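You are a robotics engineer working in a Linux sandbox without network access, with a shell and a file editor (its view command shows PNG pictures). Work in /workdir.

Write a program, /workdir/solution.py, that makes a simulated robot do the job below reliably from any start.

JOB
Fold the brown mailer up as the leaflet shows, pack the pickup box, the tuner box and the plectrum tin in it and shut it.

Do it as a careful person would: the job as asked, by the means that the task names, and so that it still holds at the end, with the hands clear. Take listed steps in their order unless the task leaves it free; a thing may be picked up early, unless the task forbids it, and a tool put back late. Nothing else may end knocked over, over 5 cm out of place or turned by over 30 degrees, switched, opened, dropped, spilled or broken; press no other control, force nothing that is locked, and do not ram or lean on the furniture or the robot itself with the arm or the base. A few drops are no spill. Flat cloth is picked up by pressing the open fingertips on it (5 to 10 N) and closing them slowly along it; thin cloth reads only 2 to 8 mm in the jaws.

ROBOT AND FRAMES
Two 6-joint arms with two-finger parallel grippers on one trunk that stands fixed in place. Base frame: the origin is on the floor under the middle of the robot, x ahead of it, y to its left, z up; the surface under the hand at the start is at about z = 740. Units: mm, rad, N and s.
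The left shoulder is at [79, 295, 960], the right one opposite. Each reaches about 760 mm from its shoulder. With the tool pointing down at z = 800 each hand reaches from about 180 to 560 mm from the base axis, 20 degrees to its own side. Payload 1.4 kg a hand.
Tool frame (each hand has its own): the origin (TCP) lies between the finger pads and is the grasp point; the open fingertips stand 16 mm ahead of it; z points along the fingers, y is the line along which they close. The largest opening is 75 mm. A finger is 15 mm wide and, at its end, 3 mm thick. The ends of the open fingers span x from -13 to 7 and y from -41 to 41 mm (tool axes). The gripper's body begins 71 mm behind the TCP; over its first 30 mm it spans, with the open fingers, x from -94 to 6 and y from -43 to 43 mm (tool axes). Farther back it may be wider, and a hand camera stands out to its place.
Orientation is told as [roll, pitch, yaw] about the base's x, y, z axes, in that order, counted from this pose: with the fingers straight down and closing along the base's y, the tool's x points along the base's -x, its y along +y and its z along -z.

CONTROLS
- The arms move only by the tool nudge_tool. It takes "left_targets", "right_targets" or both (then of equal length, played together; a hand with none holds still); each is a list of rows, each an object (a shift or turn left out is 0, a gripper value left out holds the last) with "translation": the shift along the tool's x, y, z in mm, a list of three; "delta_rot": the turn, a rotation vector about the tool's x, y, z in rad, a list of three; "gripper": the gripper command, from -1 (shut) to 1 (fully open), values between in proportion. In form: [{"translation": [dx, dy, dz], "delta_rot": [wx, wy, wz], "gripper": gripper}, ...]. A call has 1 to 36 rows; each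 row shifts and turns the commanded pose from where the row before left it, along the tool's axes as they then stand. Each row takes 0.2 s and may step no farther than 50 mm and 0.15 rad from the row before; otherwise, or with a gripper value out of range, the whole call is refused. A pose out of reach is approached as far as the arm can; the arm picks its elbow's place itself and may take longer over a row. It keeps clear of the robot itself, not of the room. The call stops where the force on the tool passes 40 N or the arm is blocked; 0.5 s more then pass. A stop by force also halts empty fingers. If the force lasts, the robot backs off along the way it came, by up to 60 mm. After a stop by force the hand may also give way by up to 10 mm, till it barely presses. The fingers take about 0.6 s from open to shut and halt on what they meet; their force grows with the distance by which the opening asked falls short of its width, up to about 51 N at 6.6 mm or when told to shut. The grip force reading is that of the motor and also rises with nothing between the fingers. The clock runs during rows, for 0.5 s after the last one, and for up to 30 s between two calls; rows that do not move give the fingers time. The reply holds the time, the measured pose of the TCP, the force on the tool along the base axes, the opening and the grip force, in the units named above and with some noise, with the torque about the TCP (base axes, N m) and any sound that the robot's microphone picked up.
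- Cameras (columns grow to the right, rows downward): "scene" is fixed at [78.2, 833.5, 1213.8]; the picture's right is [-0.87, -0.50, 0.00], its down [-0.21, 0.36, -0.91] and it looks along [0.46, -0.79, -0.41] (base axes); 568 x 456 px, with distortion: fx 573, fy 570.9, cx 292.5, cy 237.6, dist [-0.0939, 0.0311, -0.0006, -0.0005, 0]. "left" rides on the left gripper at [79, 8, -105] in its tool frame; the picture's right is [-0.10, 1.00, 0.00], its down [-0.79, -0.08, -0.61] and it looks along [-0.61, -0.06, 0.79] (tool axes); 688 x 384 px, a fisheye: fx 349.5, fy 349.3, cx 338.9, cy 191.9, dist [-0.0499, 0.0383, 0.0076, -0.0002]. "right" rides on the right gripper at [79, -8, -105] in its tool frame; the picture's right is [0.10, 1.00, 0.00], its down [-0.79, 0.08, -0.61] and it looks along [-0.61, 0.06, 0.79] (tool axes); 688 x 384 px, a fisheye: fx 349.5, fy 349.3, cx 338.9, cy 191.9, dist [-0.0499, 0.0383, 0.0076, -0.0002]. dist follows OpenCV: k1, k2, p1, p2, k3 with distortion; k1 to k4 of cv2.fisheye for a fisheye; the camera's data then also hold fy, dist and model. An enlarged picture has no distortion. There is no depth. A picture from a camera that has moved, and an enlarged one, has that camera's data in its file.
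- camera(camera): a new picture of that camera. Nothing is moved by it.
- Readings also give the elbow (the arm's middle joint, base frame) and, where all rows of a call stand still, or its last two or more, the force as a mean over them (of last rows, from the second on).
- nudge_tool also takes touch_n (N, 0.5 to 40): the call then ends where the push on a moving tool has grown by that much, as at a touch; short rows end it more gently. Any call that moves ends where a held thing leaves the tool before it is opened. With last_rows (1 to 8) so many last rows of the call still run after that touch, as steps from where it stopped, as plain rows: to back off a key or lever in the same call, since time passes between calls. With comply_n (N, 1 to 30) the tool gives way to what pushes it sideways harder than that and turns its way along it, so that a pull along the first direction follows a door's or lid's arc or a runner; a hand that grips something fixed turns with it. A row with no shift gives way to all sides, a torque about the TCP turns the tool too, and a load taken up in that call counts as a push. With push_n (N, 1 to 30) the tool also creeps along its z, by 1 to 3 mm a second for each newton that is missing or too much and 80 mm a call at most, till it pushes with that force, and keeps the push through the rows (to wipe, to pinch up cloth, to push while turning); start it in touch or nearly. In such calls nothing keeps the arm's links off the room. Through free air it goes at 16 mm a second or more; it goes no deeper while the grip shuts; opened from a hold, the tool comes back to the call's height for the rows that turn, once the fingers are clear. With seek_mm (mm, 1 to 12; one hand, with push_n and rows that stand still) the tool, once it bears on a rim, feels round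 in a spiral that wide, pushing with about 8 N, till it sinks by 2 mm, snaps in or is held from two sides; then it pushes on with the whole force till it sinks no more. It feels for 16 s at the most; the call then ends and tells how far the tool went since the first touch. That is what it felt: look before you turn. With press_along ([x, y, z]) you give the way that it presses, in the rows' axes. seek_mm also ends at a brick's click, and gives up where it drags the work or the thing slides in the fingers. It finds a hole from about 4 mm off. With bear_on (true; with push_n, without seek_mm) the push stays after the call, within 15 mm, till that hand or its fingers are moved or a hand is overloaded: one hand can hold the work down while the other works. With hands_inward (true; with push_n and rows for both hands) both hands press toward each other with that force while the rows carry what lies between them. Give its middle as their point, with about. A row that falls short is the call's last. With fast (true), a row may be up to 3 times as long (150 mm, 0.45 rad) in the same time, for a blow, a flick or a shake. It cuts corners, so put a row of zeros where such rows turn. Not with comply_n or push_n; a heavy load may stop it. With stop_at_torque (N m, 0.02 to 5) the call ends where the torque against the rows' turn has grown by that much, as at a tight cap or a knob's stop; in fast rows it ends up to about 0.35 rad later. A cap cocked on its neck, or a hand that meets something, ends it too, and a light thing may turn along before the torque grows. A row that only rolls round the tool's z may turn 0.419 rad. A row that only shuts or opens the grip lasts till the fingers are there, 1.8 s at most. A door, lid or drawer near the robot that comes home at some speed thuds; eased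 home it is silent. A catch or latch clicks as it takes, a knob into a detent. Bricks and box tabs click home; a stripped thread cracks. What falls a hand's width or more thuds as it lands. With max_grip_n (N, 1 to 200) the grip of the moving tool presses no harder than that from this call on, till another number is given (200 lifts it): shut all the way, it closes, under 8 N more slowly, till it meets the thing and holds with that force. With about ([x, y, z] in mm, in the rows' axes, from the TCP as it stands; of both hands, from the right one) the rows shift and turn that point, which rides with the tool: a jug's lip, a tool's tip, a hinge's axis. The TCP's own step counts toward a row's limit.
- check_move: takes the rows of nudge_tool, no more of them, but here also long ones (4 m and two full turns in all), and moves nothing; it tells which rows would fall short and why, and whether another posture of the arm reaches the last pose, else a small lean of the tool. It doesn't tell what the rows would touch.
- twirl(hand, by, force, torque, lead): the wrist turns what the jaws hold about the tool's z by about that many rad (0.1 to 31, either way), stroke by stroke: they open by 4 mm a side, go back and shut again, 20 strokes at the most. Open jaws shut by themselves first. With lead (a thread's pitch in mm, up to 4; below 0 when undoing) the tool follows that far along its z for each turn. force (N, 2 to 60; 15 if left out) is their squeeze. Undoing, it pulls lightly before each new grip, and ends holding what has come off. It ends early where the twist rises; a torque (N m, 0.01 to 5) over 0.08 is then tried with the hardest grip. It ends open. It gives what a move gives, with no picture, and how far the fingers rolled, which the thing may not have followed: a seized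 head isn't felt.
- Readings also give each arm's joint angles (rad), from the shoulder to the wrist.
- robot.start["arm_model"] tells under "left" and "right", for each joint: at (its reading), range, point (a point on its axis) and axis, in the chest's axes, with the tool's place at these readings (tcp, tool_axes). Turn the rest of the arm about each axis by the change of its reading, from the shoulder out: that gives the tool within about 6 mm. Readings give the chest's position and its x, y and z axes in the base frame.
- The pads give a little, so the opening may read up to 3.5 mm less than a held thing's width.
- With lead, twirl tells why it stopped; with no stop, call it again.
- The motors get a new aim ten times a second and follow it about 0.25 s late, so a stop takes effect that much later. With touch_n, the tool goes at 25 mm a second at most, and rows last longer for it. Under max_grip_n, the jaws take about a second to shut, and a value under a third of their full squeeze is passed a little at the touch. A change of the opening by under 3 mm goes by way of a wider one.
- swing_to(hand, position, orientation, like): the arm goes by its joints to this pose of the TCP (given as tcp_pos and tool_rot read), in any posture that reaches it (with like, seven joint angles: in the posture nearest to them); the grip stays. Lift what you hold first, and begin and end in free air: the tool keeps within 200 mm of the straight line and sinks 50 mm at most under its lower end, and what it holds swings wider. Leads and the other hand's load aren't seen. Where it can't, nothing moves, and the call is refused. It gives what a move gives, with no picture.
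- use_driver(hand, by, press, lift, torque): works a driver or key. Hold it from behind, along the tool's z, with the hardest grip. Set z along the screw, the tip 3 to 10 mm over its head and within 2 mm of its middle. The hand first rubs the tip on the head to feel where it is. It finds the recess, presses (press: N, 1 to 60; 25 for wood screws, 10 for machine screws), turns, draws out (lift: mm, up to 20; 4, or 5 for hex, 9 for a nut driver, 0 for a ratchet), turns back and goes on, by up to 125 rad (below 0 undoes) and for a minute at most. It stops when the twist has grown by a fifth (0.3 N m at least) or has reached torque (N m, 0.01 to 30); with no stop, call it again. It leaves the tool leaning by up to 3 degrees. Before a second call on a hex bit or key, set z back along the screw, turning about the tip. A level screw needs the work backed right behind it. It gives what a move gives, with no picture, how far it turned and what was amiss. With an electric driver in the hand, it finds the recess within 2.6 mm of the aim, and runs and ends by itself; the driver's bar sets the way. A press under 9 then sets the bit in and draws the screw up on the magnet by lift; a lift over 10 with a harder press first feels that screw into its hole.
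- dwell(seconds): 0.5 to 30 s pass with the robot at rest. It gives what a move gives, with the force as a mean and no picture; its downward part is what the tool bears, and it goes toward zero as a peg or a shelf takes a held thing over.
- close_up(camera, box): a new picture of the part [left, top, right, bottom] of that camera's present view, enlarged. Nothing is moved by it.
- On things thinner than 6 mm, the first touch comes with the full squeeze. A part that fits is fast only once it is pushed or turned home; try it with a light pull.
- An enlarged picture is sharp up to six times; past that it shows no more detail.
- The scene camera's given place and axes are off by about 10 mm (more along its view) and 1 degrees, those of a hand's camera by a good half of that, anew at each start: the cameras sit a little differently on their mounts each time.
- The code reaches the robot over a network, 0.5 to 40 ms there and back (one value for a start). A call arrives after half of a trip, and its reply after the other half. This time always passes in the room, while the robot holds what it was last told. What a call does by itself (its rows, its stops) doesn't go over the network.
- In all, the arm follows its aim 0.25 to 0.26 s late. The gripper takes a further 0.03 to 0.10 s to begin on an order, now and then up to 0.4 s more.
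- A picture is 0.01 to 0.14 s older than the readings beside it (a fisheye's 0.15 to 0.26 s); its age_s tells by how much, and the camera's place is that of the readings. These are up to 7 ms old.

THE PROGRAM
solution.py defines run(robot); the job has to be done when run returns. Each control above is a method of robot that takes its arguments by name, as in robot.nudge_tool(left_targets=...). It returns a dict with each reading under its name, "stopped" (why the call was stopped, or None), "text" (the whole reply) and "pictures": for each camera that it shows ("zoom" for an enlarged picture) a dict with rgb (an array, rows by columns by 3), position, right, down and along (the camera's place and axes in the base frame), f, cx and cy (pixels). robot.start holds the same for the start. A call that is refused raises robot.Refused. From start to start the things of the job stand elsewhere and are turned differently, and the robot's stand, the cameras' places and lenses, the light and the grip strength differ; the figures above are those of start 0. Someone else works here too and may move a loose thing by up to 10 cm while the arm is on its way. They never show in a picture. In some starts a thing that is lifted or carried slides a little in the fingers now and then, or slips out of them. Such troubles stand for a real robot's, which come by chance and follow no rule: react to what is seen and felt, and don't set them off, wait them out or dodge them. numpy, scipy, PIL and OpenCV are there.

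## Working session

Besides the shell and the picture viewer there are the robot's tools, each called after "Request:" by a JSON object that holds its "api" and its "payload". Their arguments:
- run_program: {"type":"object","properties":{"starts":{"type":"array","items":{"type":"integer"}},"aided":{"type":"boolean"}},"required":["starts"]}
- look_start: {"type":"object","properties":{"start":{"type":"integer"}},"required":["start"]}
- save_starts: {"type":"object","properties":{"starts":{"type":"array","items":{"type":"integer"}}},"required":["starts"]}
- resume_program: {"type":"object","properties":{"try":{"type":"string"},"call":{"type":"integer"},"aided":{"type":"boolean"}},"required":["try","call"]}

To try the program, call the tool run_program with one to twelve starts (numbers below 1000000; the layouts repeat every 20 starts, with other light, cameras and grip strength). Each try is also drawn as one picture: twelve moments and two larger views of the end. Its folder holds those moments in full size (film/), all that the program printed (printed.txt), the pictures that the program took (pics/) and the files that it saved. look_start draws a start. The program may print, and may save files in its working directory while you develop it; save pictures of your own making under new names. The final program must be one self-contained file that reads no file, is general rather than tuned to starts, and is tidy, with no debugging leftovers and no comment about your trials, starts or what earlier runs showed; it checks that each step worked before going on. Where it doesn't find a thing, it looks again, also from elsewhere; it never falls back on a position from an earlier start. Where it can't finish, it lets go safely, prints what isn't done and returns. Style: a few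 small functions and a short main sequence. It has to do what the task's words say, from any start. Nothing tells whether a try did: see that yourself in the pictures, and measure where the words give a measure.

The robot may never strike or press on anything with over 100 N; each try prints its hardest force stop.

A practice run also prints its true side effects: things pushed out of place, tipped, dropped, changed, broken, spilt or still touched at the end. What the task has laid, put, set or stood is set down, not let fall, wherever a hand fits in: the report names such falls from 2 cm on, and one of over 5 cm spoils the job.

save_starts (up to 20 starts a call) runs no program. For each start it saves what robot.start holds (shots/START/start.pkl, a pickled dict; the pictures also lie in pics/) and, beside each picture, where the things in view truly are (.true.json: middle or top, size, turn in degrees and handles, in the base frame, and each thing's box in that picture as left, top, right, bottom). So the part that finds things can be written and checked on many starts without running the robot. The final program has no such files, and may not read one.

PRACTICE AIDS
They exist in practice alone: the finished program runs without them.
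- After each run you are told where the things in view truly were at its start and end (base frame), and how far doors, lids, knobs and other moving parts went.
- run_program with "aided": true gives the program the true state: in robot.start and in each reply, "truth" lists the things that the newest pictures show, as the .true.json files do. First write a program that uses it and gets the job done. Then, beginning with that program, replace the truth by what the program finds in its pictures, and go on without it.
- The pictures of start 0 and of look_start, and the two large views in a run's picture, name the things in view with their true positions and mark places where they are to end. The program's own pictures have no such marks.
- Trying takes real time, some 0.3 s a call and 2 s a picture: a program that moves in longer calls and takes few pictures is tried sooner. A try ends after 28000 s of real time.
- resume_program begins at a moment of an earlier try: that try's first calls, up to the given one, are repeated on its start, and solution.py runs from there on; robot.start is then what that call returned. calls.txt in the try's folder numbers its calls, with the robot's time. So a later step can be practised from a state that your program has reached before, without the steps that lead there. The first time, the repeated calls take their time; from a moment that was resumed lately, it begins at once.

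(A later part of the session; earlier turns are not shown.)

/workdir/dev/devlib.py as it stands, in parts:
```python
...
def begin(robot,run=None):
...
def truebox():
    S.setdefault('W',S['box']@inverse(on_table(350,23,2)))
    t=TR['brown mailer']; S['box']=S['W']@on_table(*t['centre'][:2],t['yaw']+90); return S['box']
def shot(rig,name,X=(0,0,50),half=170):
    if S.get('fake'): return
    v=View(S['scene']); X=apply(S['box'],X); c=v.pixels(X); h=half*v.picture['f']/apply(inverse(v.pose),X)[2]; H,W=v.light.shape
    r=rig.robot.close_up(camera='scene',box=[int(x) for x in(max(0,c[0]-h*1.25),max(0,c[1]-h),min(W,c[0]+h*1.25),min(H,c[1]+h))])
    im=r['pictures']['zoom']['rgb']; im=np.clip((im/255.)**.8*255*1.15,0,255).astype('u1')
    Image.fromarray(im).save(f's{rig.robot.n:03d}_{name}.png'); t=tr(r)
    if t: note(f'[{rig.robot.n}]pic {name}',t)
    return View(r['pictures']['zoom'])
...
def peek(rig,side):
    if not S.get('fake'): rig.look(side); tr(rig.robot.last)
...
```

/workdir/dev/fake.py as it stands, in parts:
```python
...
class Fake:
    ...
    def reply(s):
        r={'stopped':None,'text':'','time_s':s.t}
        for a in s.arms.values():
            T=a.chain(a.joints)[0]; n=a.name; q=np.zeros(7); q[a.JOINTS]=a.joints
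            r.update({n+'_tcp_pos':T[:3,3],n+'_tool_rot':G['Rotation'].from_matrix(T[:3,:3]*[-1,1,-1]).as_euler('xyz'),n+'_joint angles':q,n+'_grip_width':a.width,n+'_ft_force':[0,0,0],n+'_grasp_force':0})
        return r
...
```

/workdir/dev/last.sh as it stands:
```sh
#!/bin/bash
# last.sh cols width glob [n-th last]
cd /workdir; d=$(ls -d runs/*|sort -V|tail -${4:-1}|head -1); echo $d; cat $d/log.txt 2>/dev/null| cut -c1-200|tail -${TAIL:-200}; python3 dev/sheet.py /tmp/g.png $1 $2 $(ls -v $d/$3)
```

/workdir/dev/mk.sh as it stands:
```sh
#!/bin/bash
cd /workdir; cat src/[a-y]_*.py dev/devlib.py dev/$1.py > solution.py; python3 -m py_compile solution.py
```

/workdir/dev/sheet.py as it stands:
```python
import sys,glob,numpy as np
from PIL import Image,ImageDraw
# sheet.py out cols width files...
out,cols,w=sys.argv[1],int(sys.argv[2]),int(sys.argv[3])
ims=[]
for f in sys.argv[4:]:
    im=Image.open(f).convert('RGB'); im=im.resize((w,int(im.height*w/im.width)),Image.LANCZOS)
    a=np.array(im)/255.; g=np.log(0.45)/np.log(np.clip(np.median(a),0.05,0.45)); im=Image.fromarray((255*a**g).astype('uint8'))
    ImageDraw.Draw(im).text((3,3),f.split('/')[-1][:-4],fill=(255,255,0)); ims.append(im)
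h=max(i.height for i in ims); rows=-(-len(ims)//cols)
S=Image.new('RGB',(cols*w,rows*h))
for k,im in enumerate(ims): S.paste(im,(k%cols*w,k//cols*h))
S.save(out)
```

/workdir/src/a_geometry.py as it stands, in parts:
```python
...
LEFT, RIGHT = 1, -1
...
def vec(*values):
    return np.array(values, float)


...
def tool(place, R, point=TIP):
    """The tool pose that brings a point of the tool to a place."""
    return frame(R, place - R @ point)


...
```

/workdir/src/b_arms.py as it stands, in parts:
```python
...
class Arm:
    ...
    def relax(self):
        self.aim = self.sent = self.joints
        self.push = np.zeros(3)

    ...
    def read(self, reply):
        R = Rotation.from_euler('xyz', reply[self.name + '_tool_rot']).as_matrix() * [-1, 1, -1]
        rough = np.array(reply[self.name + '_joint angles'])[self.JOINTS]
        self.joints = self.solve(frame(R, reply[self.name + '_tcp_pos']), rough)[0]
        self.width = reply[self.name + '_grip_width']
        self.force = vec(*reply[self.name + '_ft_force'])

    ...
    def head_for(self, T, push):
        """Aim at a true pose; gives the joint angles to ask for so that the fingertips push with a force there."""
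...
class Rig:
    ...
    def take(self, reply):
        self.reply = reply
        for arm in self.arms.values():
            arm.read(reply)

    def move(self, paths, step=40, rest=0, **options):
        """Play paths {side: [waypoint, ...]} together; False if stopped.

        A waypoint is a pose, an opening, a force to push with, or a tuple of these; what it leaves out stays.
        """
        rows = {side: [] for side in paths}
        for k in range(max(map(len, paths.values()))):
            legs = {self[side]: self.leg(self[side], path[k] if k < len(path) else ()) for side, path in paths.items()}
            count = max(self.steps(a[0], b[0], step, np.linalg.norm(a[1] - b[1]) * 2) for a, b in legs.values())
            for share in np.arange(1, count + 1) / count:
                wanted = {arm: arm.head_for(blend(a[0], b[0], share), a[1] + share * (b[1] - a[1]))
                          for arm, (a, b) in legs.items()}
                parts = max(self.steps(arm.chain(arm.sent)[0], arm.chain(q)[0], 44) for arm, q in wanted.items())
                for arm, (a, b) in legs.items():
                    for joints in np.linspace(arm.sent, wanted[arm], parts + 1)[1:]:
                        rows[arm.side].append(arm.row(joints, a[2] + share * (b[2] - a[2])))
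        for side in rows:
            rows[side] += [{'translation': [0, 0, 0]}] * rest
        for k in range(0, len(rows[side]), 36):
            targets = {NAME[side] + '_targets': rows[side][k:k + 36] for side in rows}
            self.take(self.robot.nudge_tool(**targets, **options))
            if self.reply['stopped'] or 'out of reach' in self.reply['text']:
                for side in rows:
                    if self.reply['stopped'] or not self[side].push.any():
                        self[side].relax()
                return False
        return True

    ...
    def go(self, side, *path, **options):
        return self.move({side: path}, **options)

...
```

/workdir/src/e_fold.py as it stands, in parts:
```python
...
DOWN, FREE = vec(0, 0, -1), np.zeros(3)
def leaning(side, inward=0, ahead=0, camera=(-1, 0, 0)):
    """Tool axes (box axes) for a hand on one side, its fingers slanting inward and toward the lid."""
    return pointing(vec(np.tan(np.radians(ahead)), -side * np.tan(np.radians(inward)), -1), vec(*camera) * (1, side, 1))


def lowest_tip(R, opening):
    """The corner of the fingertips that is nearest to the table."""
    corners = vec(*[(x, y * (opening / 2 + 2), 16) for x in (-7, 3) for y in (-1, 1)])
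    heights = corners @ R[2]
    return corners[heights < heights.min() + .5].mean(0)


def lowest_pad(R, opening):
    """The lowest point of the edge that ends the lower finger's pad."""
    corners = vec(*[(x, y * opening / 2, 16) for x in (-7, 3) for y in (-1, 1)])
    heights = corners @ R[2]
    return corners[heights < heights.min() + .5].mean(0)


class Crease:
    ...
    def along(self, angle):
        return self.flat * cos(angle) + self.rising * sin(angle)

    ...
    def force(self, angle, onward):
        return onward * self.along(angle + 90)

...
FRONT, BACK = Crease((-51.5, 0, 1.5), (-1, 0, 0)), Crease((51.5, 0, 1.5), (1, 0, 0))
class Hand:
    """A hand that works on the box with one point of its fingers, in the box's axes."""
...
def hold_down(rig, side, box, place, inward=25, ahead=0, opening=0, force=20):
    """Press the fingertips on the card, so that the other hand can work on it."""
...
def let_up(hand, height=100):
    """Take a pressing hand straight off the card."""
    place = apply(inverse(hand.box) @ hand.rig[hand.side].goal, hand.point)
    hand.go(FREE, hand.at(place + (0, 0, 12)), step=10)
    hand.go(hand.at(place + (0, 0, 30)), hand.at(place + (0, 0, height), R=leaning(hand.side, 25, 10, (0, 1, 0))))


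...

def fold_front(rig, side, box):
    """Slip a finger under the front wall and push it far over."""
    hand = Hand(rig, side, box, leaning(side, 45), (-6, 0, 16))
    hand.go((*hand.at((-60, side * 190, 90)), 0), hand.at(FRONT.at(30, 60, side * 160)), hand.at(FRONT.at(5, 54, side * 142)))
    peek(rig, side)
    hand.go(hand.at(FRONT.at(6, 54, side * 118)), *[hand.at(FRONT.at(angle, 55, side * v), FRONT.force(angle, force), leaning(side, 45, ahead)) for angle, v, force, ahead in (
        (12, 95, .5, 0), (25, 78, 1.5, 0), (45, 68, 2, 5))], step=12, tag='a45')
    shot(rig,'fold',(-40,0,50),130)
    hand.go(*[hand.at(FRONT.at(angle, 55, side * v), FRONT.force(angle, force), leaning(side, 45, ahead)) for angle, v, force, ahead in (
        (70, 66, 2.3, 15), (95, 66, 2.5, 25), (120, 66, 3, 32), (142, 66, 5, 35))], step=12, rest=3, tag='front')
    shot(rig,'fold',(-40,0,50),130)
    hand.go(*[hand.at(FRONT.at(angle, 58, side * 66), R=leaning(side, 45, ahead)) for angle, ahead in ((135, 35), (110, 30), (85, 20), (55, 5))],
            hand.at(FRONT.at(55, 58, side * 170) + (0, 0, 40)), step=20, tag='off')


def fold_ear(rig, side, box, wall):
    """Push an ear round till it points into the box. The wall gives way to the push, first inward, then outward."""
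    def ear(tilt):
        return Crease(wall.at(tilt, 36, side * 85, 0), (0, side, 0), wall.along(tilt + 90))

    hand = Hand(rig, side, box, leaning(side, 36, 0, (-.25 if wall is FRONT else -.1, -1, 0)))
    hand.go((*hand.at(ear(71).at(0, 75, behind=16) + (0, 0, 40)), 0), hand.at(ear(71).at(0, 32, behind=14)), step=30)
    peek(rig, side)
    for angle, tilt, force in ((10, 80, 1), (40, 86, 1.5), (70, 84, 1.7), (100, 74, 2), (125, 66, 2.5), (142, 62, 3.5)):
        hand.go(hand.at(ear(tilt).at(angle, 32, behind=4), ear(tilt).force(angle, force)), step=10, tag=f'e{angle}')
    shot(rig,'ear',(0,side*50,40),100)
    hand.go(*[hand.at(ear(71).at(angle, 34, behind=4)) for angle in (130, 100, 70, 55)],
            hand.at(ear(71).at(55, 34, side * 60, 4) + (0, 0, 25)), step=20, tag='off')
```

View /tmp/g.png

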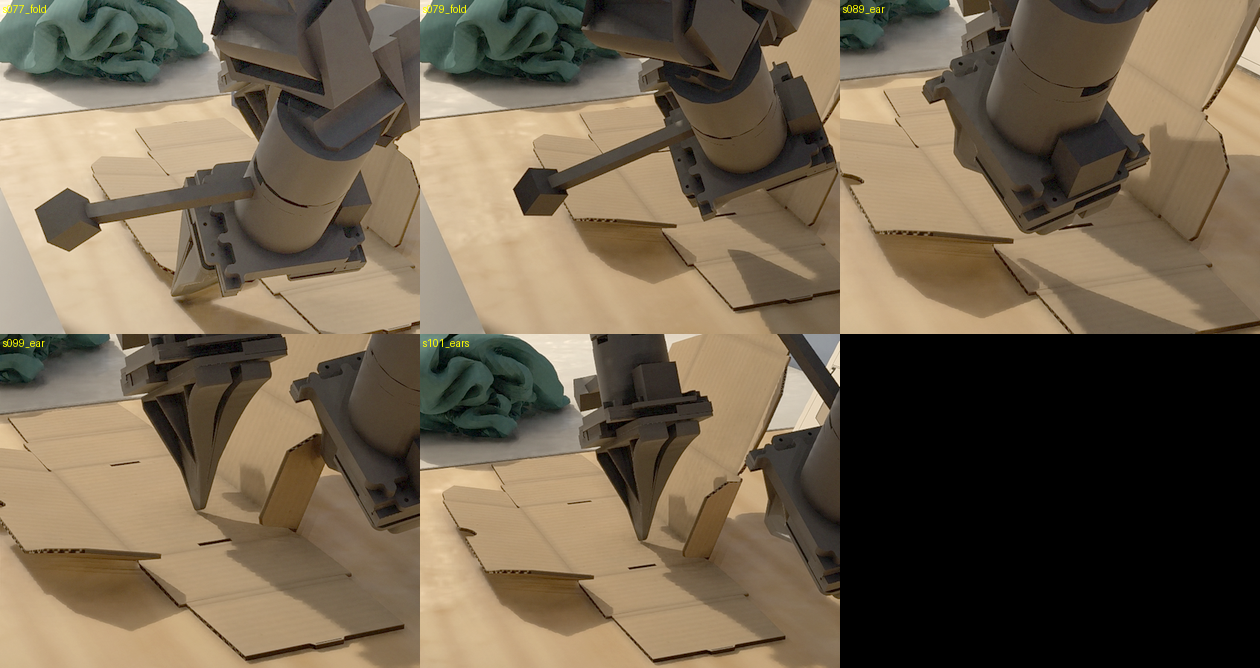

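```bash
cd /workdir
python3 - <<'EOF'
s=open('src/b_arms.py').read()
s=s.replace("""                for side in rows:
                    if self.reply['stopped'] or not self[side].push.any():
                        self[side].relax()
""","""                for arm in self.arms.values():
                    if self.reply['stopped'] or arm.side in rows and not arm.push.any():
                        arm.relax()
""")
open('src/b_arms.py','w').write(s)
s=open('src/e_fold.py').read()
i,j=s.index('def fold_front'),s.index('def fold_ear')
s=s[:i]+'''def fold_front(rig, side, box):
    """Hook a finger under the front wall's edge and push the wall far over."""
    R = leaning(side, 30, 20, (0, 1, 0))
    hand = Hand(rig, side, box, R)

    def at(angle, reach, opening, force=0, inward=0):
        hand.point = lowest_pad(R, opening)
        return *hand.at(FRONT.at(angle, reach, side * 62), FRONT.force(angle, force) - inward * FRONT.along(angle)), opening

    hand.go((*hand.at((-90, side * 110, 110)), 60), at(30, 85, 60), at(4, 76, 60))
    peek(rig, side)
    hand.go(at(5, 64, 60), at(12, 62, 60, 1, 2), at(25, 60, 55, 1.5, 2), at(45, 57, 45, 2, 1), step=8, tag='a45')
    shot(rig,'fold',(-40,0,50),130)
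    hand.go(at(70, 55, 30, 2.3), at(95, 55, 24, 2.5), at(120, 55, 24, 3), at(142, 55, 24, 5), step=12, rest=3, tag='front')
    shot(rig,'fold',(-40,0,50),130)
    hand.go(at(135, 56, 24), at(110, 58, 24), at(85, 60, 30), at(72, 62, 30), at(72, 110, 30), step=20, tag='off')


'''+s[j:]
open('src/e_fold.py','w').write(s)
EOF
cat > dev/e17.py <<'EOF'
def run(robot):
    rig=begin(robot,'036_start4'); B=truebox(); s=RIGHT
    hold_down(rig,-s,B,(22,-s*50))
    fold_front(rig,s,B); B=truebox()
    rig.go(s,B@tool(vec(-50,s*170,120),leaning(s,30,0)))
    fold_ear(rig,s,B,FRONT); B=truebox()
    fold_ear(rig,s,B,BACK)
    shot(rig,'ears',(0,0,50),130)
EOF
dev/mk.sh e17; python3 dev/fake.py 036_start4 70
```

```text
dry run done [93]off r:39,-168,69 e-0,-0,0 
```

Request:
{"api": "resume_program", "payload": {"try": "036_start4", "call": 70, "aided": true}}

```text
start 4: the program ran to its end; ended at 177 s after 31 calls; force stops 2, the hardest at 40 N; side effects: none; picture: runs/037_start4/film.png
truly, at the start (base frame, mm): brown mailer middle [350.0, 23.0, 741.0], turned -88.0 degrees; pickup box middle [485.0, 279.0, 749.0], turned 94.0 degrees; brown mailer inside top [354.0, 23.0, 743.0], turned -88.0 degrees; tuner box middle [460.0, -209.0, 748.0], turned -97.0 degrees; plectrum tin middle [578.0, -170.0, 748.0], turned 2.0 degrees; brown mailer right inner wall middle [355.0, -173.0, 741.0], turned to -0.0 degrees (shut 90.0, open 0.0); brown mailer right wall top middle [354.0, -137.0, 741.0], turned to -0.0 degrees (shut 90.0, open 0.0); brown mailer right outer wall middle [353.0, -99.0, 741.0], turned to -0.0 degrees (shut 90.0, open 0.0); red plug middle [383.0, -325.0, 747.0], turned -90.0 degrees; brown mailer right front ear middle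 [269.0, -87.0, 741.0], turned to -0.0 degrees (shut 90.0, open 0.0); brown mailer right back ear middle [437.0, -82.0, 741.0], turned to 0.0 degrees (shut 90.0, open 0.0); brown mailer left front ear middle [263.0, 128.0, 741.0], turned to -0.0 degrees (shut 90.0, open 0.0); red patch lead middle [284.0, -355.0, 743.0]; brown mailer front wall middle [265.0, 21.0, 741.0], turned to 0.0 degrees (shut 90.0, open 0.0); red plug middle [383.0, -385.0, 747.0], turned -90.0 degrees; brown mailer left outer wall middle [346.0, 146.0, 741.0], turned to -0.0 degrees (shut 90.0, open 0.0)
truly, at the end (base frame, mm): brown mailer middle [350.0, 25.0, 742.0], turned -88.0 degrees; pickup box middle [485.0, 279.0, 749.0], turned 94.0 degrees; brown mailer inside top [354.0, 25.0, 743.0], turned -88.0 degrees; tuner box middle [460.0, -209.0, 748.0], turned -97.0 degrees; plectrum tin middle [578.0, -169.0, 748.0], turned 2.0 degrees; brown mailer left back ear middle [432.0, 135.0, 742.0], turned to 0.2 degrees (shut 90.0, open 0.0); brown mailer back wall middle [436.0, 27.0, 742.0], turned to 0.0 degrees (shut 90.0, open 0.0); brown mailer right wall top middle [355.0, -135.0, 742.0], turned to -0.0 degrees (shut 90.0, open 0.0); brown mailer right inner wall middle [356.0, -171.0, 742.0], turned to -0.0 degrees (shut 90.0, open 0.0); brown mailer left lid wing middle [517.0, 131.0, 742.0], turned to 0.4 degrees (shut 90.0, open 0.0); brown mailer right outer wall middle [354.0, -98.0, 742.0], turned to 0.1 degrees (shut 90.0, open 0.0); brown mailer lid middle [520.0, 29.0, 742.0], turned to -0.1 degrees (shut 90.0, open 0.0); brown mailer left outer wall middle [347.0, 147.0, 742.0], turned to 0.0 degrees (shut 90.0, open 0.0); brown mailer right back ear middle [437.0,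 -80.0, 742.0], turned to 0.0 degrees (shut 90.0, open 0.0); brown mailer left wall top middle [346.0, 185.0, 742.0], turned to -0.0 degrees (shut 90.0, open 0.0); brown mailer right front ear middle [269.0, -85.0, 742.0], turned to 0.5 degrees (shut 90.0, open 0.0)
truly, parts that move: brown mailer right inner wall turns from 90 (shut) to 0 (open) degrees: -0 at the start, -0 to -0 on the way, -0 at the end; brown mailer right wall top turns from 90 (shut) to 0 (open) degrees: -0 at the start, -0 to -0 on the way, -0 at the end; brown mailer right outer wall turns from 90 (shut) to 0 (open) degrees: -0 at the start, -0 to 0.1 on the way, 0.1 at the end; brown mailer right front ear turns from 90 (shut) to 0 (open) degrees: -0 at the start, -0 to 0.5 on the way, 0.5 at the end; brown mailer right back ear turns from 90 (shut) to 0 (open) degrees: 0 at the start, 0 to 0 on the way, 0 at the end; brown mailer left front ear turns from 90 (shut) to 0 (open) degrees: -0 at the start, -0 to -0 on the way, 0 at the end; brown mailer front wall turns from 90 (shut) to 0 (open) degrees: 0 at the start, 0 to 0.1 on the way, 0 at the end; brown mailer left outer wall turns from 90 (shut) to 0 (open) degrees: -0 at the start, -0 to -0 on the way, 0 at the end
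```

```bash
cd /workdir; dev/last.sh 3 420 's[0-9]*.png'
```

```text
runs/037_start4
resumed 70
[71] l:82,19,89 e56,-27,74 F1,1,1 w0 bm@350,24,741,2,0 pt@578,-169,748,92,0 bw=0 rlw=0
[72]hold l:55,46,18 e31,-1,15 F2,-1,1 w0 
[73] r:-79,-76,17 e0,0,0 F-2,-1,0 w60 bm@350,24,742,2,0 fw=0
   STOP stopped in row 18 (right hand): the force on the tool passed its limit at 40 N (the readings are from after the stop); the commanded pose is now the measured one ['stops so far: 2, the hardest
[75]a45 r:-58,-56,57 e13,3,6 F-1,1,-2 w45 bm@350,25,742,2,0
[77]front r:5,-71,35 e3,-11,-6 F-0,-0,1 w24 
[79]off r:-72,-61,110 e1,-2,-2 F-0,-0,-1 w29 
[83]e10 r:-49,-114,38 e7,3,1 F1,-1,1 w0 
[84]e40 r:-28,-109,43 e8,3,4 F-2,1,1 w0 
[85]e70 r:-21,-95,45 e5,4,4 F-3,-0,3 w0 
[86]e100 r:-32,-78,47 e-1,5,1 F-1,-1,1 w0 
[87]e125 r:-48,-65,46 e-7,4,-0 F3,-0,-2 w0 
[88]e142 r:-66,-60,40 e-17,2,-4 F1,0,-0 w0 
[90]off r:-40,-168,66 e-1,-0,-2 F2,1,-2 w0 
[93]e10 r:48,-118,35 e-8,-1,-2 F2,0,-0 w0 
[94]e40 r:28,-111,36 e-9,1,-2 F1,-0,-2 w0 
[95]e70 r:21,-97,41 e-6,3,0 F2,-0,-1 w0 
[96]e100 r:31,-79,48 e0,4,3 F-2,-0,0 w0 
[97]e125 r:47,-64,51 e7,5,5 F0,0,0 w0 
[98]e142 r:61,-59,49 e12,3,5 F-1,1,1 w0 
[100]off r:36,-168,64 e-3,-0,-5 F-2,2,0 w0 
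```

View /tmp/g.png

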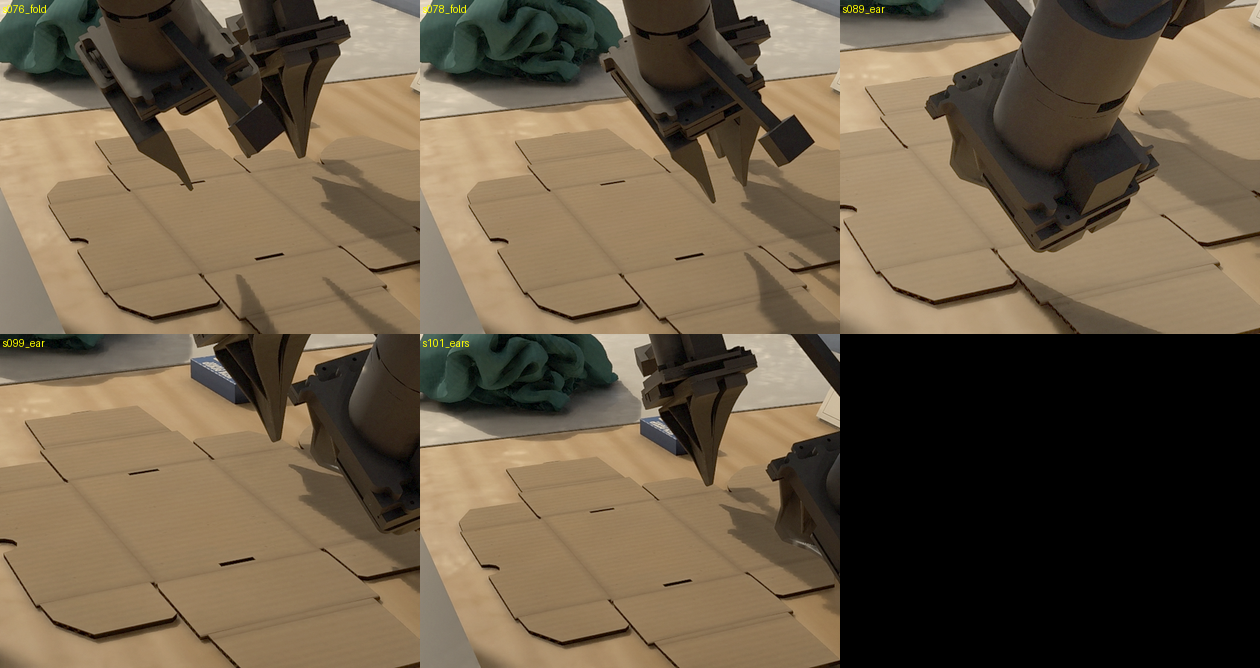

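```bash
cd /workdir; paste <(sed -n 36,72p runs/036_start4/calls.txt) <(sed -n 36,72p runs/037_start4/calls.txt) | awk '{print $1,$2,$6}' | tr '\n' ';'; echo; ls runs/037_start4 runs/037_start4/film; head -3 runs/037_start4/calls.txt
```

```text
36 64.5 64.5;37 68.6 68.6;38 70.6 70.6;39 73.4 73.4;40 73.5 73.4;41 75.4 75.2;42 77.1 76.9;43 79.3 79.1;44 81.1 81.1;45 83.3 83.3;46 85.0 85.0;47 87.0 87.0;48 88.0 88.0;49 90.4 90.3;50 92.2 92.1;51 96.5 96.4;52 98.3 98.2;53 99.5 99.3;54 101.0 100.7;55 102.5 102.3;56 104.3 104.1;57 109.1 109.0;58 110.9 110.7;59 112.0 111.8;60 112.1 111.9;61 113.5 113.3;62 113.5 113.3;63 115.7 115.5;64 117.5 117.3;65 119.1 118.8;66 121.5 121.5;67 127.1 127.2;68 130.8 130.8;69 132.5 132.6;70 134.3 134.4;71 134.3 135.9;72 135.9 137.7;
runs/037_start4:
calls.txt
film
film.png
hist.pkl
log.txt
pics
printed.txt
s076_fold.png
s078_fold.png
s089_ear.png
s099_ear.png
s101_ears.png
solution.py

runs/037_start4/film:
00_64s.png
01_71s.png
02_83s.png
03_90s.png
04_96s.png
05_109s.png
06_116s.png
07_134s.png
08_142s.png
09_151s.png
10_170s.png
11_177s.png
1 2.2 s nudge_tool
2 4.2 s nudge_tool
3 4.2 s camera
```

```bash
cd /workdir; grep -h TRIAL runs/02[4-7]_start4/log.txt | cut -c1-170
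```

```text
TRIAL right back ear tilt 10 push 4 [  81.3 -140.2   -0.7] [  82.1 -128.5    0.5] [1, 4, 0, 0, 0, 0, 0] rest -0.0
TRIAL right front ear tilt 20 push 4 [ -73.9 -145.7   -0.8] [ -70.8 -131.1   -0.1] [3, 1, 1, 1, 1, 1, 1] rest 1.0
TRIAL left back ear tilt 30 push 4 [ 80.5 141.3   1.3] [ 79.4 129.8   3. ] [0, 0, 0, 0, 0, 0, 0] rest 0.1
TRIAL left front ear tilt 20 push 8 [-71.  139.9   1.7] [-56.4  96.   10.5] [0, 0, 0, 0, 0, 0, 0] rest 0.0
TRIAL right back ear tilt 22 push 12 [  80.6 -139.1   -0.3] [  84.3 -123.1    1.7] [3, 0, 0] rest 0.2
TRIAL right front ear tilt 45 push 12 [ -66.7 -140.2   -0.1] [ -64.5 -130.     2.2] [6, 10, 18, 25, 26, 24] rest 7.8
TRIAL left back ear tilt 45 push 8 [ 82.7 139.4   1.9] [ 82.7 132.7   3.6] [0, 3, 10, 12, 13] rest -0.0
TRIAL left front ear tilt 33 push 10 [-68.4 138.8   2.3] [-66.1 127.    3.7] [0, 0, 0] rest 0.4
TRIAL right lid wing tilt 52 push 8 [ 179.8 -143.     1.4] [ 178.7 -130.4    3.3] [ 178.6 -113.5   45.2] top 44.6 rest 17.9
TRIAL right back ear tilt 60 push 8 [  79.9 -139.9    1. ] [  80.2 -128.5    3.5] [  80.  -115.9   35.8] top 42.0 rest 16.4
TRIAL right front ear tilt 45 push 5 [ -65.3 -141.2    0.3] [ -63.8 -130.9    2.6] [ -63.5 -119.3   33. ] top 38.2 rest 12.8
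TRIAL left lid wing tilt 45 push 8 [179.5 142.9   2.5] [179.7 131.8   3.9] [179.9 115.5  44.5] top 43.4 rest 17.2
TRIAL left back ear tilt 52 push 8 [ 80.2 141.7   2. ] [ 80.5 128.1   4.3] [ 80.9 115.1  36.6] top 42.7 rest 17.0
TRIAL left front ear tilt 60 push 5 [-67.5 139.8   2.8] [-66.6 132.6   4.3] [-67.3 118.7  32.2] top 0.0 rest 0.0
```

```bash
cd /workdir
cat > dev/e17.py <<'EOF'
def run(robot):
    rig=begin(robot,'034_start4'); B=truebox(); s=RIGHT
    H=Hand(rig,-s,B,leaning(-s,20,48,(0,1,0))); H.point=lowest_tip(H.R,0)
    a=rig[-s]; a.sent=a.head_for(H.at((-33,0,2))[0],19*DOWN)
    rig.go(s,B@tool(vec(0,s*220,120),leaning(s,45)))
    let_up(H); rig.go(-s,0,tag='up'); a.relax(); peek(rig,-s); B=truebox()
    hold_down(rig,-s,B,(22,-s*50))
    fold_front(rig,s,B); B=truebox()
    rig.go(s,B@tool(vec(-50,s*170,120),leaning(s,30,0)))
    fold_ear(rig,s,B,FRONT); B=truebox()
    fold_ear(rig,s,B,BACK)
    shot(rig,'ears',(0,0,50),130)
EOF
dev/mk.sh e17; python3 dev/fake.py 034_start4 87
```

```text
dry run done [114]off r:39,-168,69 e-0,-0,0
```

Request:
{"api": "resume_program", "payload": {"try": "034_start4", "call": 87, "aided": true}}

```text
start 4: the program ran to its end; ended at 189 s after 36 calls; force stops 0; side effects: parts mailer is still touched; picture: runs/038_start4/film.png
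truly, at the start (base frame, mm): brown mailer middle [350.0, 23.0, 741.0], turned -88.0 degrees; pickup box middle [485.0, 279.0, 749.0], turned 94.0 degrees; brown mailer inside top [354.0, 23.0, 743.0], turned -88.0 degrees; tuner box middle [460.0, -209.0, 748.0], turned -97.0 degrees; plectrum tin middle [578.0, -170.0, 748.0], turned 2.0 degrees; brown mailer right inner wall middle [355.0, -173.0, 741.0], turned to -0.0 degrees (shut 90.0, open 0.0); brown mailer right wall top middle [354.0, -137.0, 741.0], turned to -0.0 degrees (shut 90.0, open 0.0); brown mailer right outer wall middle [353.0, -99.0, 741.0], turned to -0.0 degrees (shut 90.0, open 0.0); red plug middle [383.0, -325.0, 747.0], turned -90.0 degrees; brown mailer right front ear middle [269.0, -87.0, 741.0], turned to -0.0 degrees (shut 90.0, open 0.0); brown mailer right back ear middle [437.0, -82.0, 741.0], turned to 0.0 degrees (shut 90.0, open 0.0); brown mailer left front ear middle [263.0, 128.0, 741.0], turned to -0.0 degrees (shut 90.0, open 0.0); red patch lead middle [284.0, -355.0, 743.0]; brown mailer front wall middle [265.0, 21.0, 741.0], turned to 0.0 degrees (shut 90.0, open 0.0); red plug middle [383.0, -385.0, 747.0], turned -90.0 degrees; brown mailer left outer wall middle [346.0, 146.0, 741.0], turned to -0.0 degrees (shut 90.0, open 0.0)
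truly, at the end (base frame, mm): brown mailer middle [393.0, 44.0, 741.0], turned -84.0 degrees; pickup box middle [485.0, 279.0, 749.0], turned 94.0 degrees; brown mailer inside top [397.0, 44.0, 743.0], turned -84.0 degrees; tuner box middle [473.0, -213.0, 748.0], turned -115.0 degrees; plectrum tin middle [578.0, -170.0, 748.0], turned 2.0 degrees; brown mailer left back ear middle [452.0, 158.0, 768.0], turned to -0.9 degrees (shut 90.0, open 0.0); brown mailer back wall middle [464.0, 51.0, 769.0], turned to 55.0 degrees (shut 90.0, open 0.0); brown mailer left outer wall middle [381.0, 166.0, 742.0], turned to 0.1 degrees (shut 90.0, open 0.0); brown mailer right inner wall middle [414.0, -151.0, 742.0], turned to 0.1 degrees (shut 90.0, open 0.0); brown mailer right wall top middle [410.0, -115.0, 742.0], turned to 0.1 degrees (shut 90.0, open 0.0); brown mailer right back ear middle [455.0, -43.0, 780.0], turned to 69.9 degrees (shut 90.0, open 0.0); brown mailer right outer wall middle [406.0, -78.0, 742.0], turned to 0.3 degrees (shut 90.0, open 0.0); brown mailer right lid wing middle [514.0, -44.0, 843.0], turned to 26.1 degrees (shut 90.0, open 0.0); brown mailer left wall top middle [377.0, 203.0, 742.0], turned to -0.0 degrees (shut 90.0, open 0.0); brown mailer left front ear middle [300.0, 142.0, 749.0], turned to 0.8 degrees (shut 90.0, open 0.0); brown mailer front wall middle [309.0, 35.0, 749.0], turned to 12.2 degrees (shut 90.0, open 0.0)
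truly, parts that move: brown mailer right inner wall turns from 90 (shut) to 0 (open) degrees: -0 at the start, -0 to 0.1 on the way, 0.1 at the end; brown mailer right wall top turns from 90 (shut) to 0 (open) degrees: -0 at the start, -0 to 0.2 on the way, 0.1 at the end; brown mailer right outer wall turns from 90 (shut) to 0 (open) degrees: -0 at the start, -0 to 0.3 on the way, 0.3 at the end; brown mailer right front ear turns from 90 (shut) to 0 (open) degrees: -0 at the start, -0 to -0 on the way, -0 at the end; brown mailer right back ear turns from 90 (shut) to 0 (open) degrees: 0 at the start, -0.9 to 137.1 on the way, 69.9 at the end; brown mailer left front ear turns from 90 (shut) to 0 (open) degrees: -0 at the start, -0 to 0.9 on the way, 0.8 at the end; brown mailer front wall turns from 90 (shut) to 0 (open) degrees: 0 at the start, 0 to 30.9 on the way, 12.2 at the end; brown mailer left outer wall turns from 90 (shut) to 0 (open) degrees: -0 at the start, -0 to 0.1 on the way, 0.1 at the end
```

```bash
cd /workdir; dev/last.sh 3 420 's[0-9]*.png'
```

```text
runs/038_start4
resumed 87
[88] r:5,-219,119 e5,1,-1 F3,-0,-2 w0 bm@386,47,741,1,0
[91]up l:-31,-2,105 e1,0,2 F-1,-0,-1 w0 
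[94]hold l:22,49,4 e0,1,1 F-2,1,21 w0 
[97]a45 r:-80,-67,42 e-7,-7,-8 F-3,-1,-2 w45 bm@390,45,741,4,0 tb@466,-211,748,-16,0 bw=68 fw=31
[99]front r:7,-69,37 e5,-10,-4 F-0,0,-0 w24 bm@393,44,741,6,0 tb@473,-213,748,-25,0 fw=12
[101]off r:-70,-60,109 e4,-1,-3 F1,1,-1 w30 
[105]e10 r:-48,-118,40 e8,-1,3 F-2,1,1 w0 
[106]e40 r:-26,-111,43 e10,1,4 F-3,-0,1 w0 
[107]e70 r:-20,-96,46 e6,4,5 F-1,-0,-0 w0 
[108]e100 r:-32,-80,47 e-1,3,2 F2,1,-0 w0 
[109]e125 r:-48,-67,45 e-7,3,-1 F1,-1,-1 w0 
[110]e142 r:-66,-62,41 e-17,1,-3 F-0,-0,-2 w0 
[112]off r:-40,-169,66 e-1,-1,-2 F-1,0,0 w0 
[115]e10 r:60,-117,38 e4,0,1 F-1,1,1 w0 rbe=21 bw=72
[116]e40 r:41,-113,39 e5,-1,-0 F2,-1,0 w0 rbe=46
[117]e70 r:26,-99,39 e-1,1,-1 F2,-1,-1 w0 rbe=77
[118]e100 r:31,-82,47 e1,2,2 F-1,-2,0 w0 rbe=103 bw=66
[119]e125 r:46,-68,50 e6,1,4 F-3,-1,0 w0 rbe=124 bw=56 l=-2
[120]e142 r:60,-61,47 e11,1,3 F-2,-1,-1 w0 rbe=137 bw=47
[122]off r:41,-169,65 e2,-1,-4 F-0,1,-0 w0 bw=55 rbe=70
```

View /tmp/g.png

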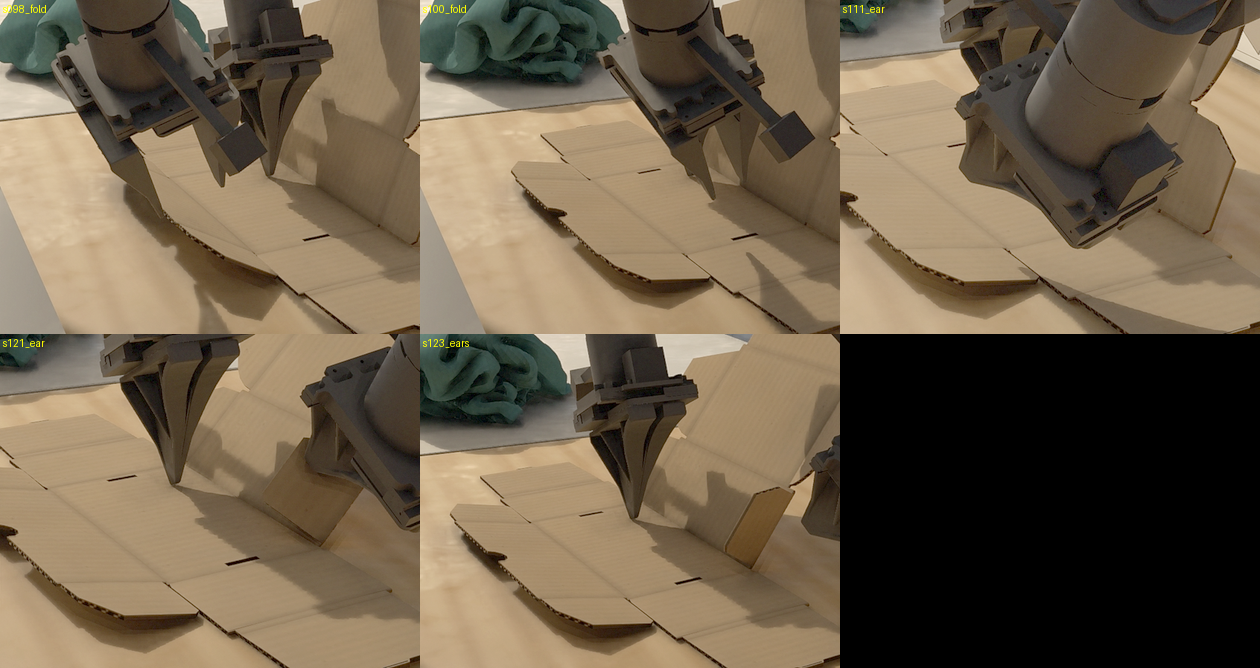

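```bash
cd /workdir
python3 - <<'EOF'
s=open('src/e_fold.py').read()
i,j=s.index('    def at(angle, reach, opening'),s.index('def fold_ear')
s=s[:i]+'''    def at(angle, reach, opening, v, force=FREE):
        hand.point = lowest_pad(R, opening)
        return *hand.at(FRONT.at(angle, reach, side * v), force), opening

    hand.go((*hand.at((-90, side * 110, 110)), 60), at(30, 85, 60, 45), at(4, 76, 60, 45))
    peek(rig, side)
    hand.go(at(4, 63, 60, 45, vec(4, 0, 0)), at(12, 61, 60, 45, vec(5, 0, 1)), at(25, 58, 55, 45, vec(5, 0, 1)),
            at(45, 55, 45, 48, vec(4, 0, 1)), step=8, tag='a45')
    shot(rig,'fold',(-40,0,50),130)
    hand.go(*[at(angle, 53, 24, v, FRONT.force(angle, force)) for angle, v, force in ((70, 55, 2.5), (95, 62, 2.5), (120, 66, 3), (142, 66, 5))],
            step=12, rest=3, tag='front')
    shot(rig,'fold',(-40,0,50),130)
    hand.go(at(135, 55, 24, 66), at(110, 58, 24, 66), at(85, 60, 30, 66), at(68, 62, 30, 66), at(68, 110, 30, 66), step=20, tag='off')


'''+s[j:]
open('src/e_fold.py','w').write(s)
EOF
sed -i 's/hold_down(rig,-s,B,(22,-s\*50))/hold_down(rig,-s,B,(18,-s*14),inward=40)/' dev/e17.py; dev/mk.sh e17; python3 dev/fake.py 034_start4 87
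```

```text
dry run done [114]off r:39,-168,69 e-0,-0,0
```

Request:
{"api": "resume_program", "payload": {"try": "034_start4", "call": 87, "aided": true}}

```text
start 4: the program ran to its end; ended at 189 s after 36 calls; force stops 0; side effects: parts mailer is still touched; picture: runs/039_start4/film.png
truly, at the start (base frame, mm): brown mailer middle [350.0, 23.0, 741.0], turned -88.0 degrees; pickup box middle [485.0, 279.0, 749.0], turned 94.0 degrees; brown mailer inside top [354.0, 23.0, 743.0], turned -88.0 degrees; tuner box middle [460.0, -209.0, 748.0], turned -97.0 degrees; plectrum tin middle [578.0, -170.0, 748.0], turned 2.0 degrees; brown mailer right inner wall middle [355.0, -173.0, 741.0], turned to -0.0 degrees (shut 90.0, open 0.0); brown mailer right wall top middle [354.0, -137.0, 741.0], turned to -0.0 degrees (shut 90.0, open 0.0); brown mailer right outer wall middle [353.0, -99.0, 741.0], turned to -0.0 degrees (shut 90.0, open 0.0); red plug middle [383.0, -325.0, 747.0], turned -90.0 degrees; brown mailer right front ear middle [269.0, -87.0, 741.0], turned to -0.0 degrees (shut 90.0, open 0.0); brown mailer right back ear middle [437.0, -82.0, 741.0], turned to 0.0 degrees (shut 90.0, open 0.0); brown mailer left front ear middle [263.0, 128.0, 741.0], turned to -0.0 degrees (shut 90.0, open 0.0); red patch lead middle [284.0, -355.0, 743.0]; brown mailer front wall middle [265.0, 21.0, 741.0], turned to 0.0 degrees (shut 90.0, open 0.0); red plug middle [383.0, -385.0, 747.0], turned -90.0 degrees; brown mailer left outer wall middle [346.0, 146.0, 741.0], turned to -0.0 degrees (shut 90.0, open 0.0)
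truly, at the end (base frame, mm): brown mailer middle [390.0, 46.0, 741.0], turned -87.0 degrees; pickup box middle [485.0, 279.0, 749.0], turned 94.0 degrees; brown mailer inside top [394.0, 46.0, 743.0], turned -87.0 degrees; tuner box middle [464.0, -211.0, 748.0], turned -104.0 degrees; plectrum tin middle [578.0, -170.0, 748.0], turned 2.0 degrees; brown mailer back wall middle [460.0, 50.0, 770.0], turned to 56.6 degrees (shut 90.0, open 0.0); brown mailer front wall middle [327.0, 42.0, 773.0], turned to 71.1 degrees (shut 90.0, open 0.0); brown mailer right wall top middle [399.0, -114.0, 742.0], turned to 0.4 degrees (shut 90.0, open 0.0); brown mailer right inner wall middle [401.0, -150.0, 742.0], turned to 0.1 degrees (shut 90.0, open 0.0); brown mailer right back ear middle [446.0, -44.0, 780.0], turned to 69.1 degrees (shut 90.0, open 0.0); brown mailer left back ear middle [453.0, 157.0, 768.0], turned to -0.9 degrees (shut 90.0, open 0.0); brown mailer right outer wall middle [396.0, -77.0, 742.0], turned to 0.0 degrees (shut 90.0, open 0.0); brown mailer left outer wall middle [383.0, 168.0, 742.0], turned to 0.1 degrees (shut 90.0, open 0.0); brown mailer right lid wing middle [503.0, -47.0, 845.0], turned to 26.2 degrees (shut 90.0, open 0.0); brown mailer left front ear middle [321.0, 150.0, 772.0], turned to -1.4 degrees (shut 90.0, open 0.0); brown mailer right front ear middle [337.0, -65.0, 773.0], turned to 8.5 degrees (shut 90.0, open 0.0)
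truly, parts that move: brown mailer right inner wall turns from 90 (shut) to 0 (open) degrees: -0 at the start, -0 to 0.1 on the way, 0.1 at the end; brown mailer right wall top turns from 90 (shut) to 0 (open) degrees: -0 at the start, -0.1 to 0.4 on the way, 0.4 at the end; brown mailer right outer wall turns from 90 (shut) to 0 (open) degrees: -0 at the start, -0 to 0.1 on the way, 0 at the end; brown mailer right front ear turns from 90 (shut) to 0 (open) degrees: -0 at the start, -1.6 to 24.3 on the way, 8.5 at the end; brown mailer right back ear turns from 90 (shut) to 0 (open) degrees: 0 at the start, -0.9 to 134.5 on the way, 69.1 at the end; brown mailer left front ear turns from 90 (shut) to 0 (open) degrees: -0 at the start, -1.6 to 0.9 on the way, -1.4 at the end; brown mailer front wall turns from 90 (shut) to 0 (open) degrees: 0 at the start, 0 to 135.2 on the way, 71.1 at the end; brown mailer left outer wall turns from 90 (shut) to 0 (open) degrees: -0 at the start, -0 to 0.6 on the way, 0.1 at the end
```

```bash
cd /workdir; dev/last.sh 3 420 's[0-9]*.png'
```

```text
runs/039_start4
resumed 87
[88] r:5,-219,119 e5,1,-1 F3,-0,-2 w0 bm@386,47,741,1,0
[91]up l:-30,-3,106 e1,-0,3 F-1,-0,-1 w0 
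[94]hold l:17,15,5 e-1,3,1 F-1,1,22 w0 
[97]a45 r:-71,-44,47 e-1,1,-1 F-4,0,-2 w45 bm@387,47,741,2,0 fw=45
[99]front r:-6,-63,40 e-6,0,-1 F-4,0,3 w24 bm@388,46,741,2,0 tb@460,-209,748,-8,0 bw=69 rfe=-2 fw=135 lfe=-2
[101]off r:-79,-64,110 e1,-1,1 F1,0,-2 w30 fw=71
[103] r:-76,-119,33 e1,-2,2 F-0,-1,1 w0 rfe=2
[105]e10 r:-56,-119,37 e0,-2,-0 F-2,1,-1 w0 rfe=12 fw=83
[106]e40 r:-40,-116,37 e-3,-3,-2 F-4,-1,0 w0 rfe=23 fw=94
[107]e70 r:-42,-106,35 e-14,-6,-5 F-4,-2,-1 w0 fw=96
[108]e100 r:-49,-89,37 e-18,-6,-8 F-1,-3,-2 w0 rfe=21
[109]e125 r:-56,-73,39 e-15,-3,-6 F-1,-2,2 w0 bm@388,47,741,2,0 rfe=23
[110]e142 r:-64,-67,39 e-15,-5,-5 F2,-3,1 w0 fw=94
[112]off r:-40,-168,67 e-0,-0,-2 F-0,1,-0 w0 bm@390,46,741,3,0 tb@464,-211,748,-14,0 rfe=8 fw=71
[115]e10 r:61,-116,39 e5,1,2 F3,-0,1 w0 rbe=20 bw=73 l=-2
[116]e40 r:42,-112,40 e6,0,2 F2,-1,-1 w0 rbe=46
[117]e70 r:26,-99,39 e-0,1,-2 F2,-1,-1 w0 rbe=77
[118]e100 r:31,-83,45 e1,1,0 F-0,-2,-0 w0 rbe=102 bw=66
[119]e125 r:46,-69,50 e5,1,4 F-2,-1,-0 w0 rbe=123 bw=55
[120]e142 r:58,-62,48 e9,1,4 F-2,-1,-0 w0 rbe=134 bw=46
[122]off r:39,-166,67 e-0,2,-1 F3,1,-2 w0 bw=57 rbe=69
```

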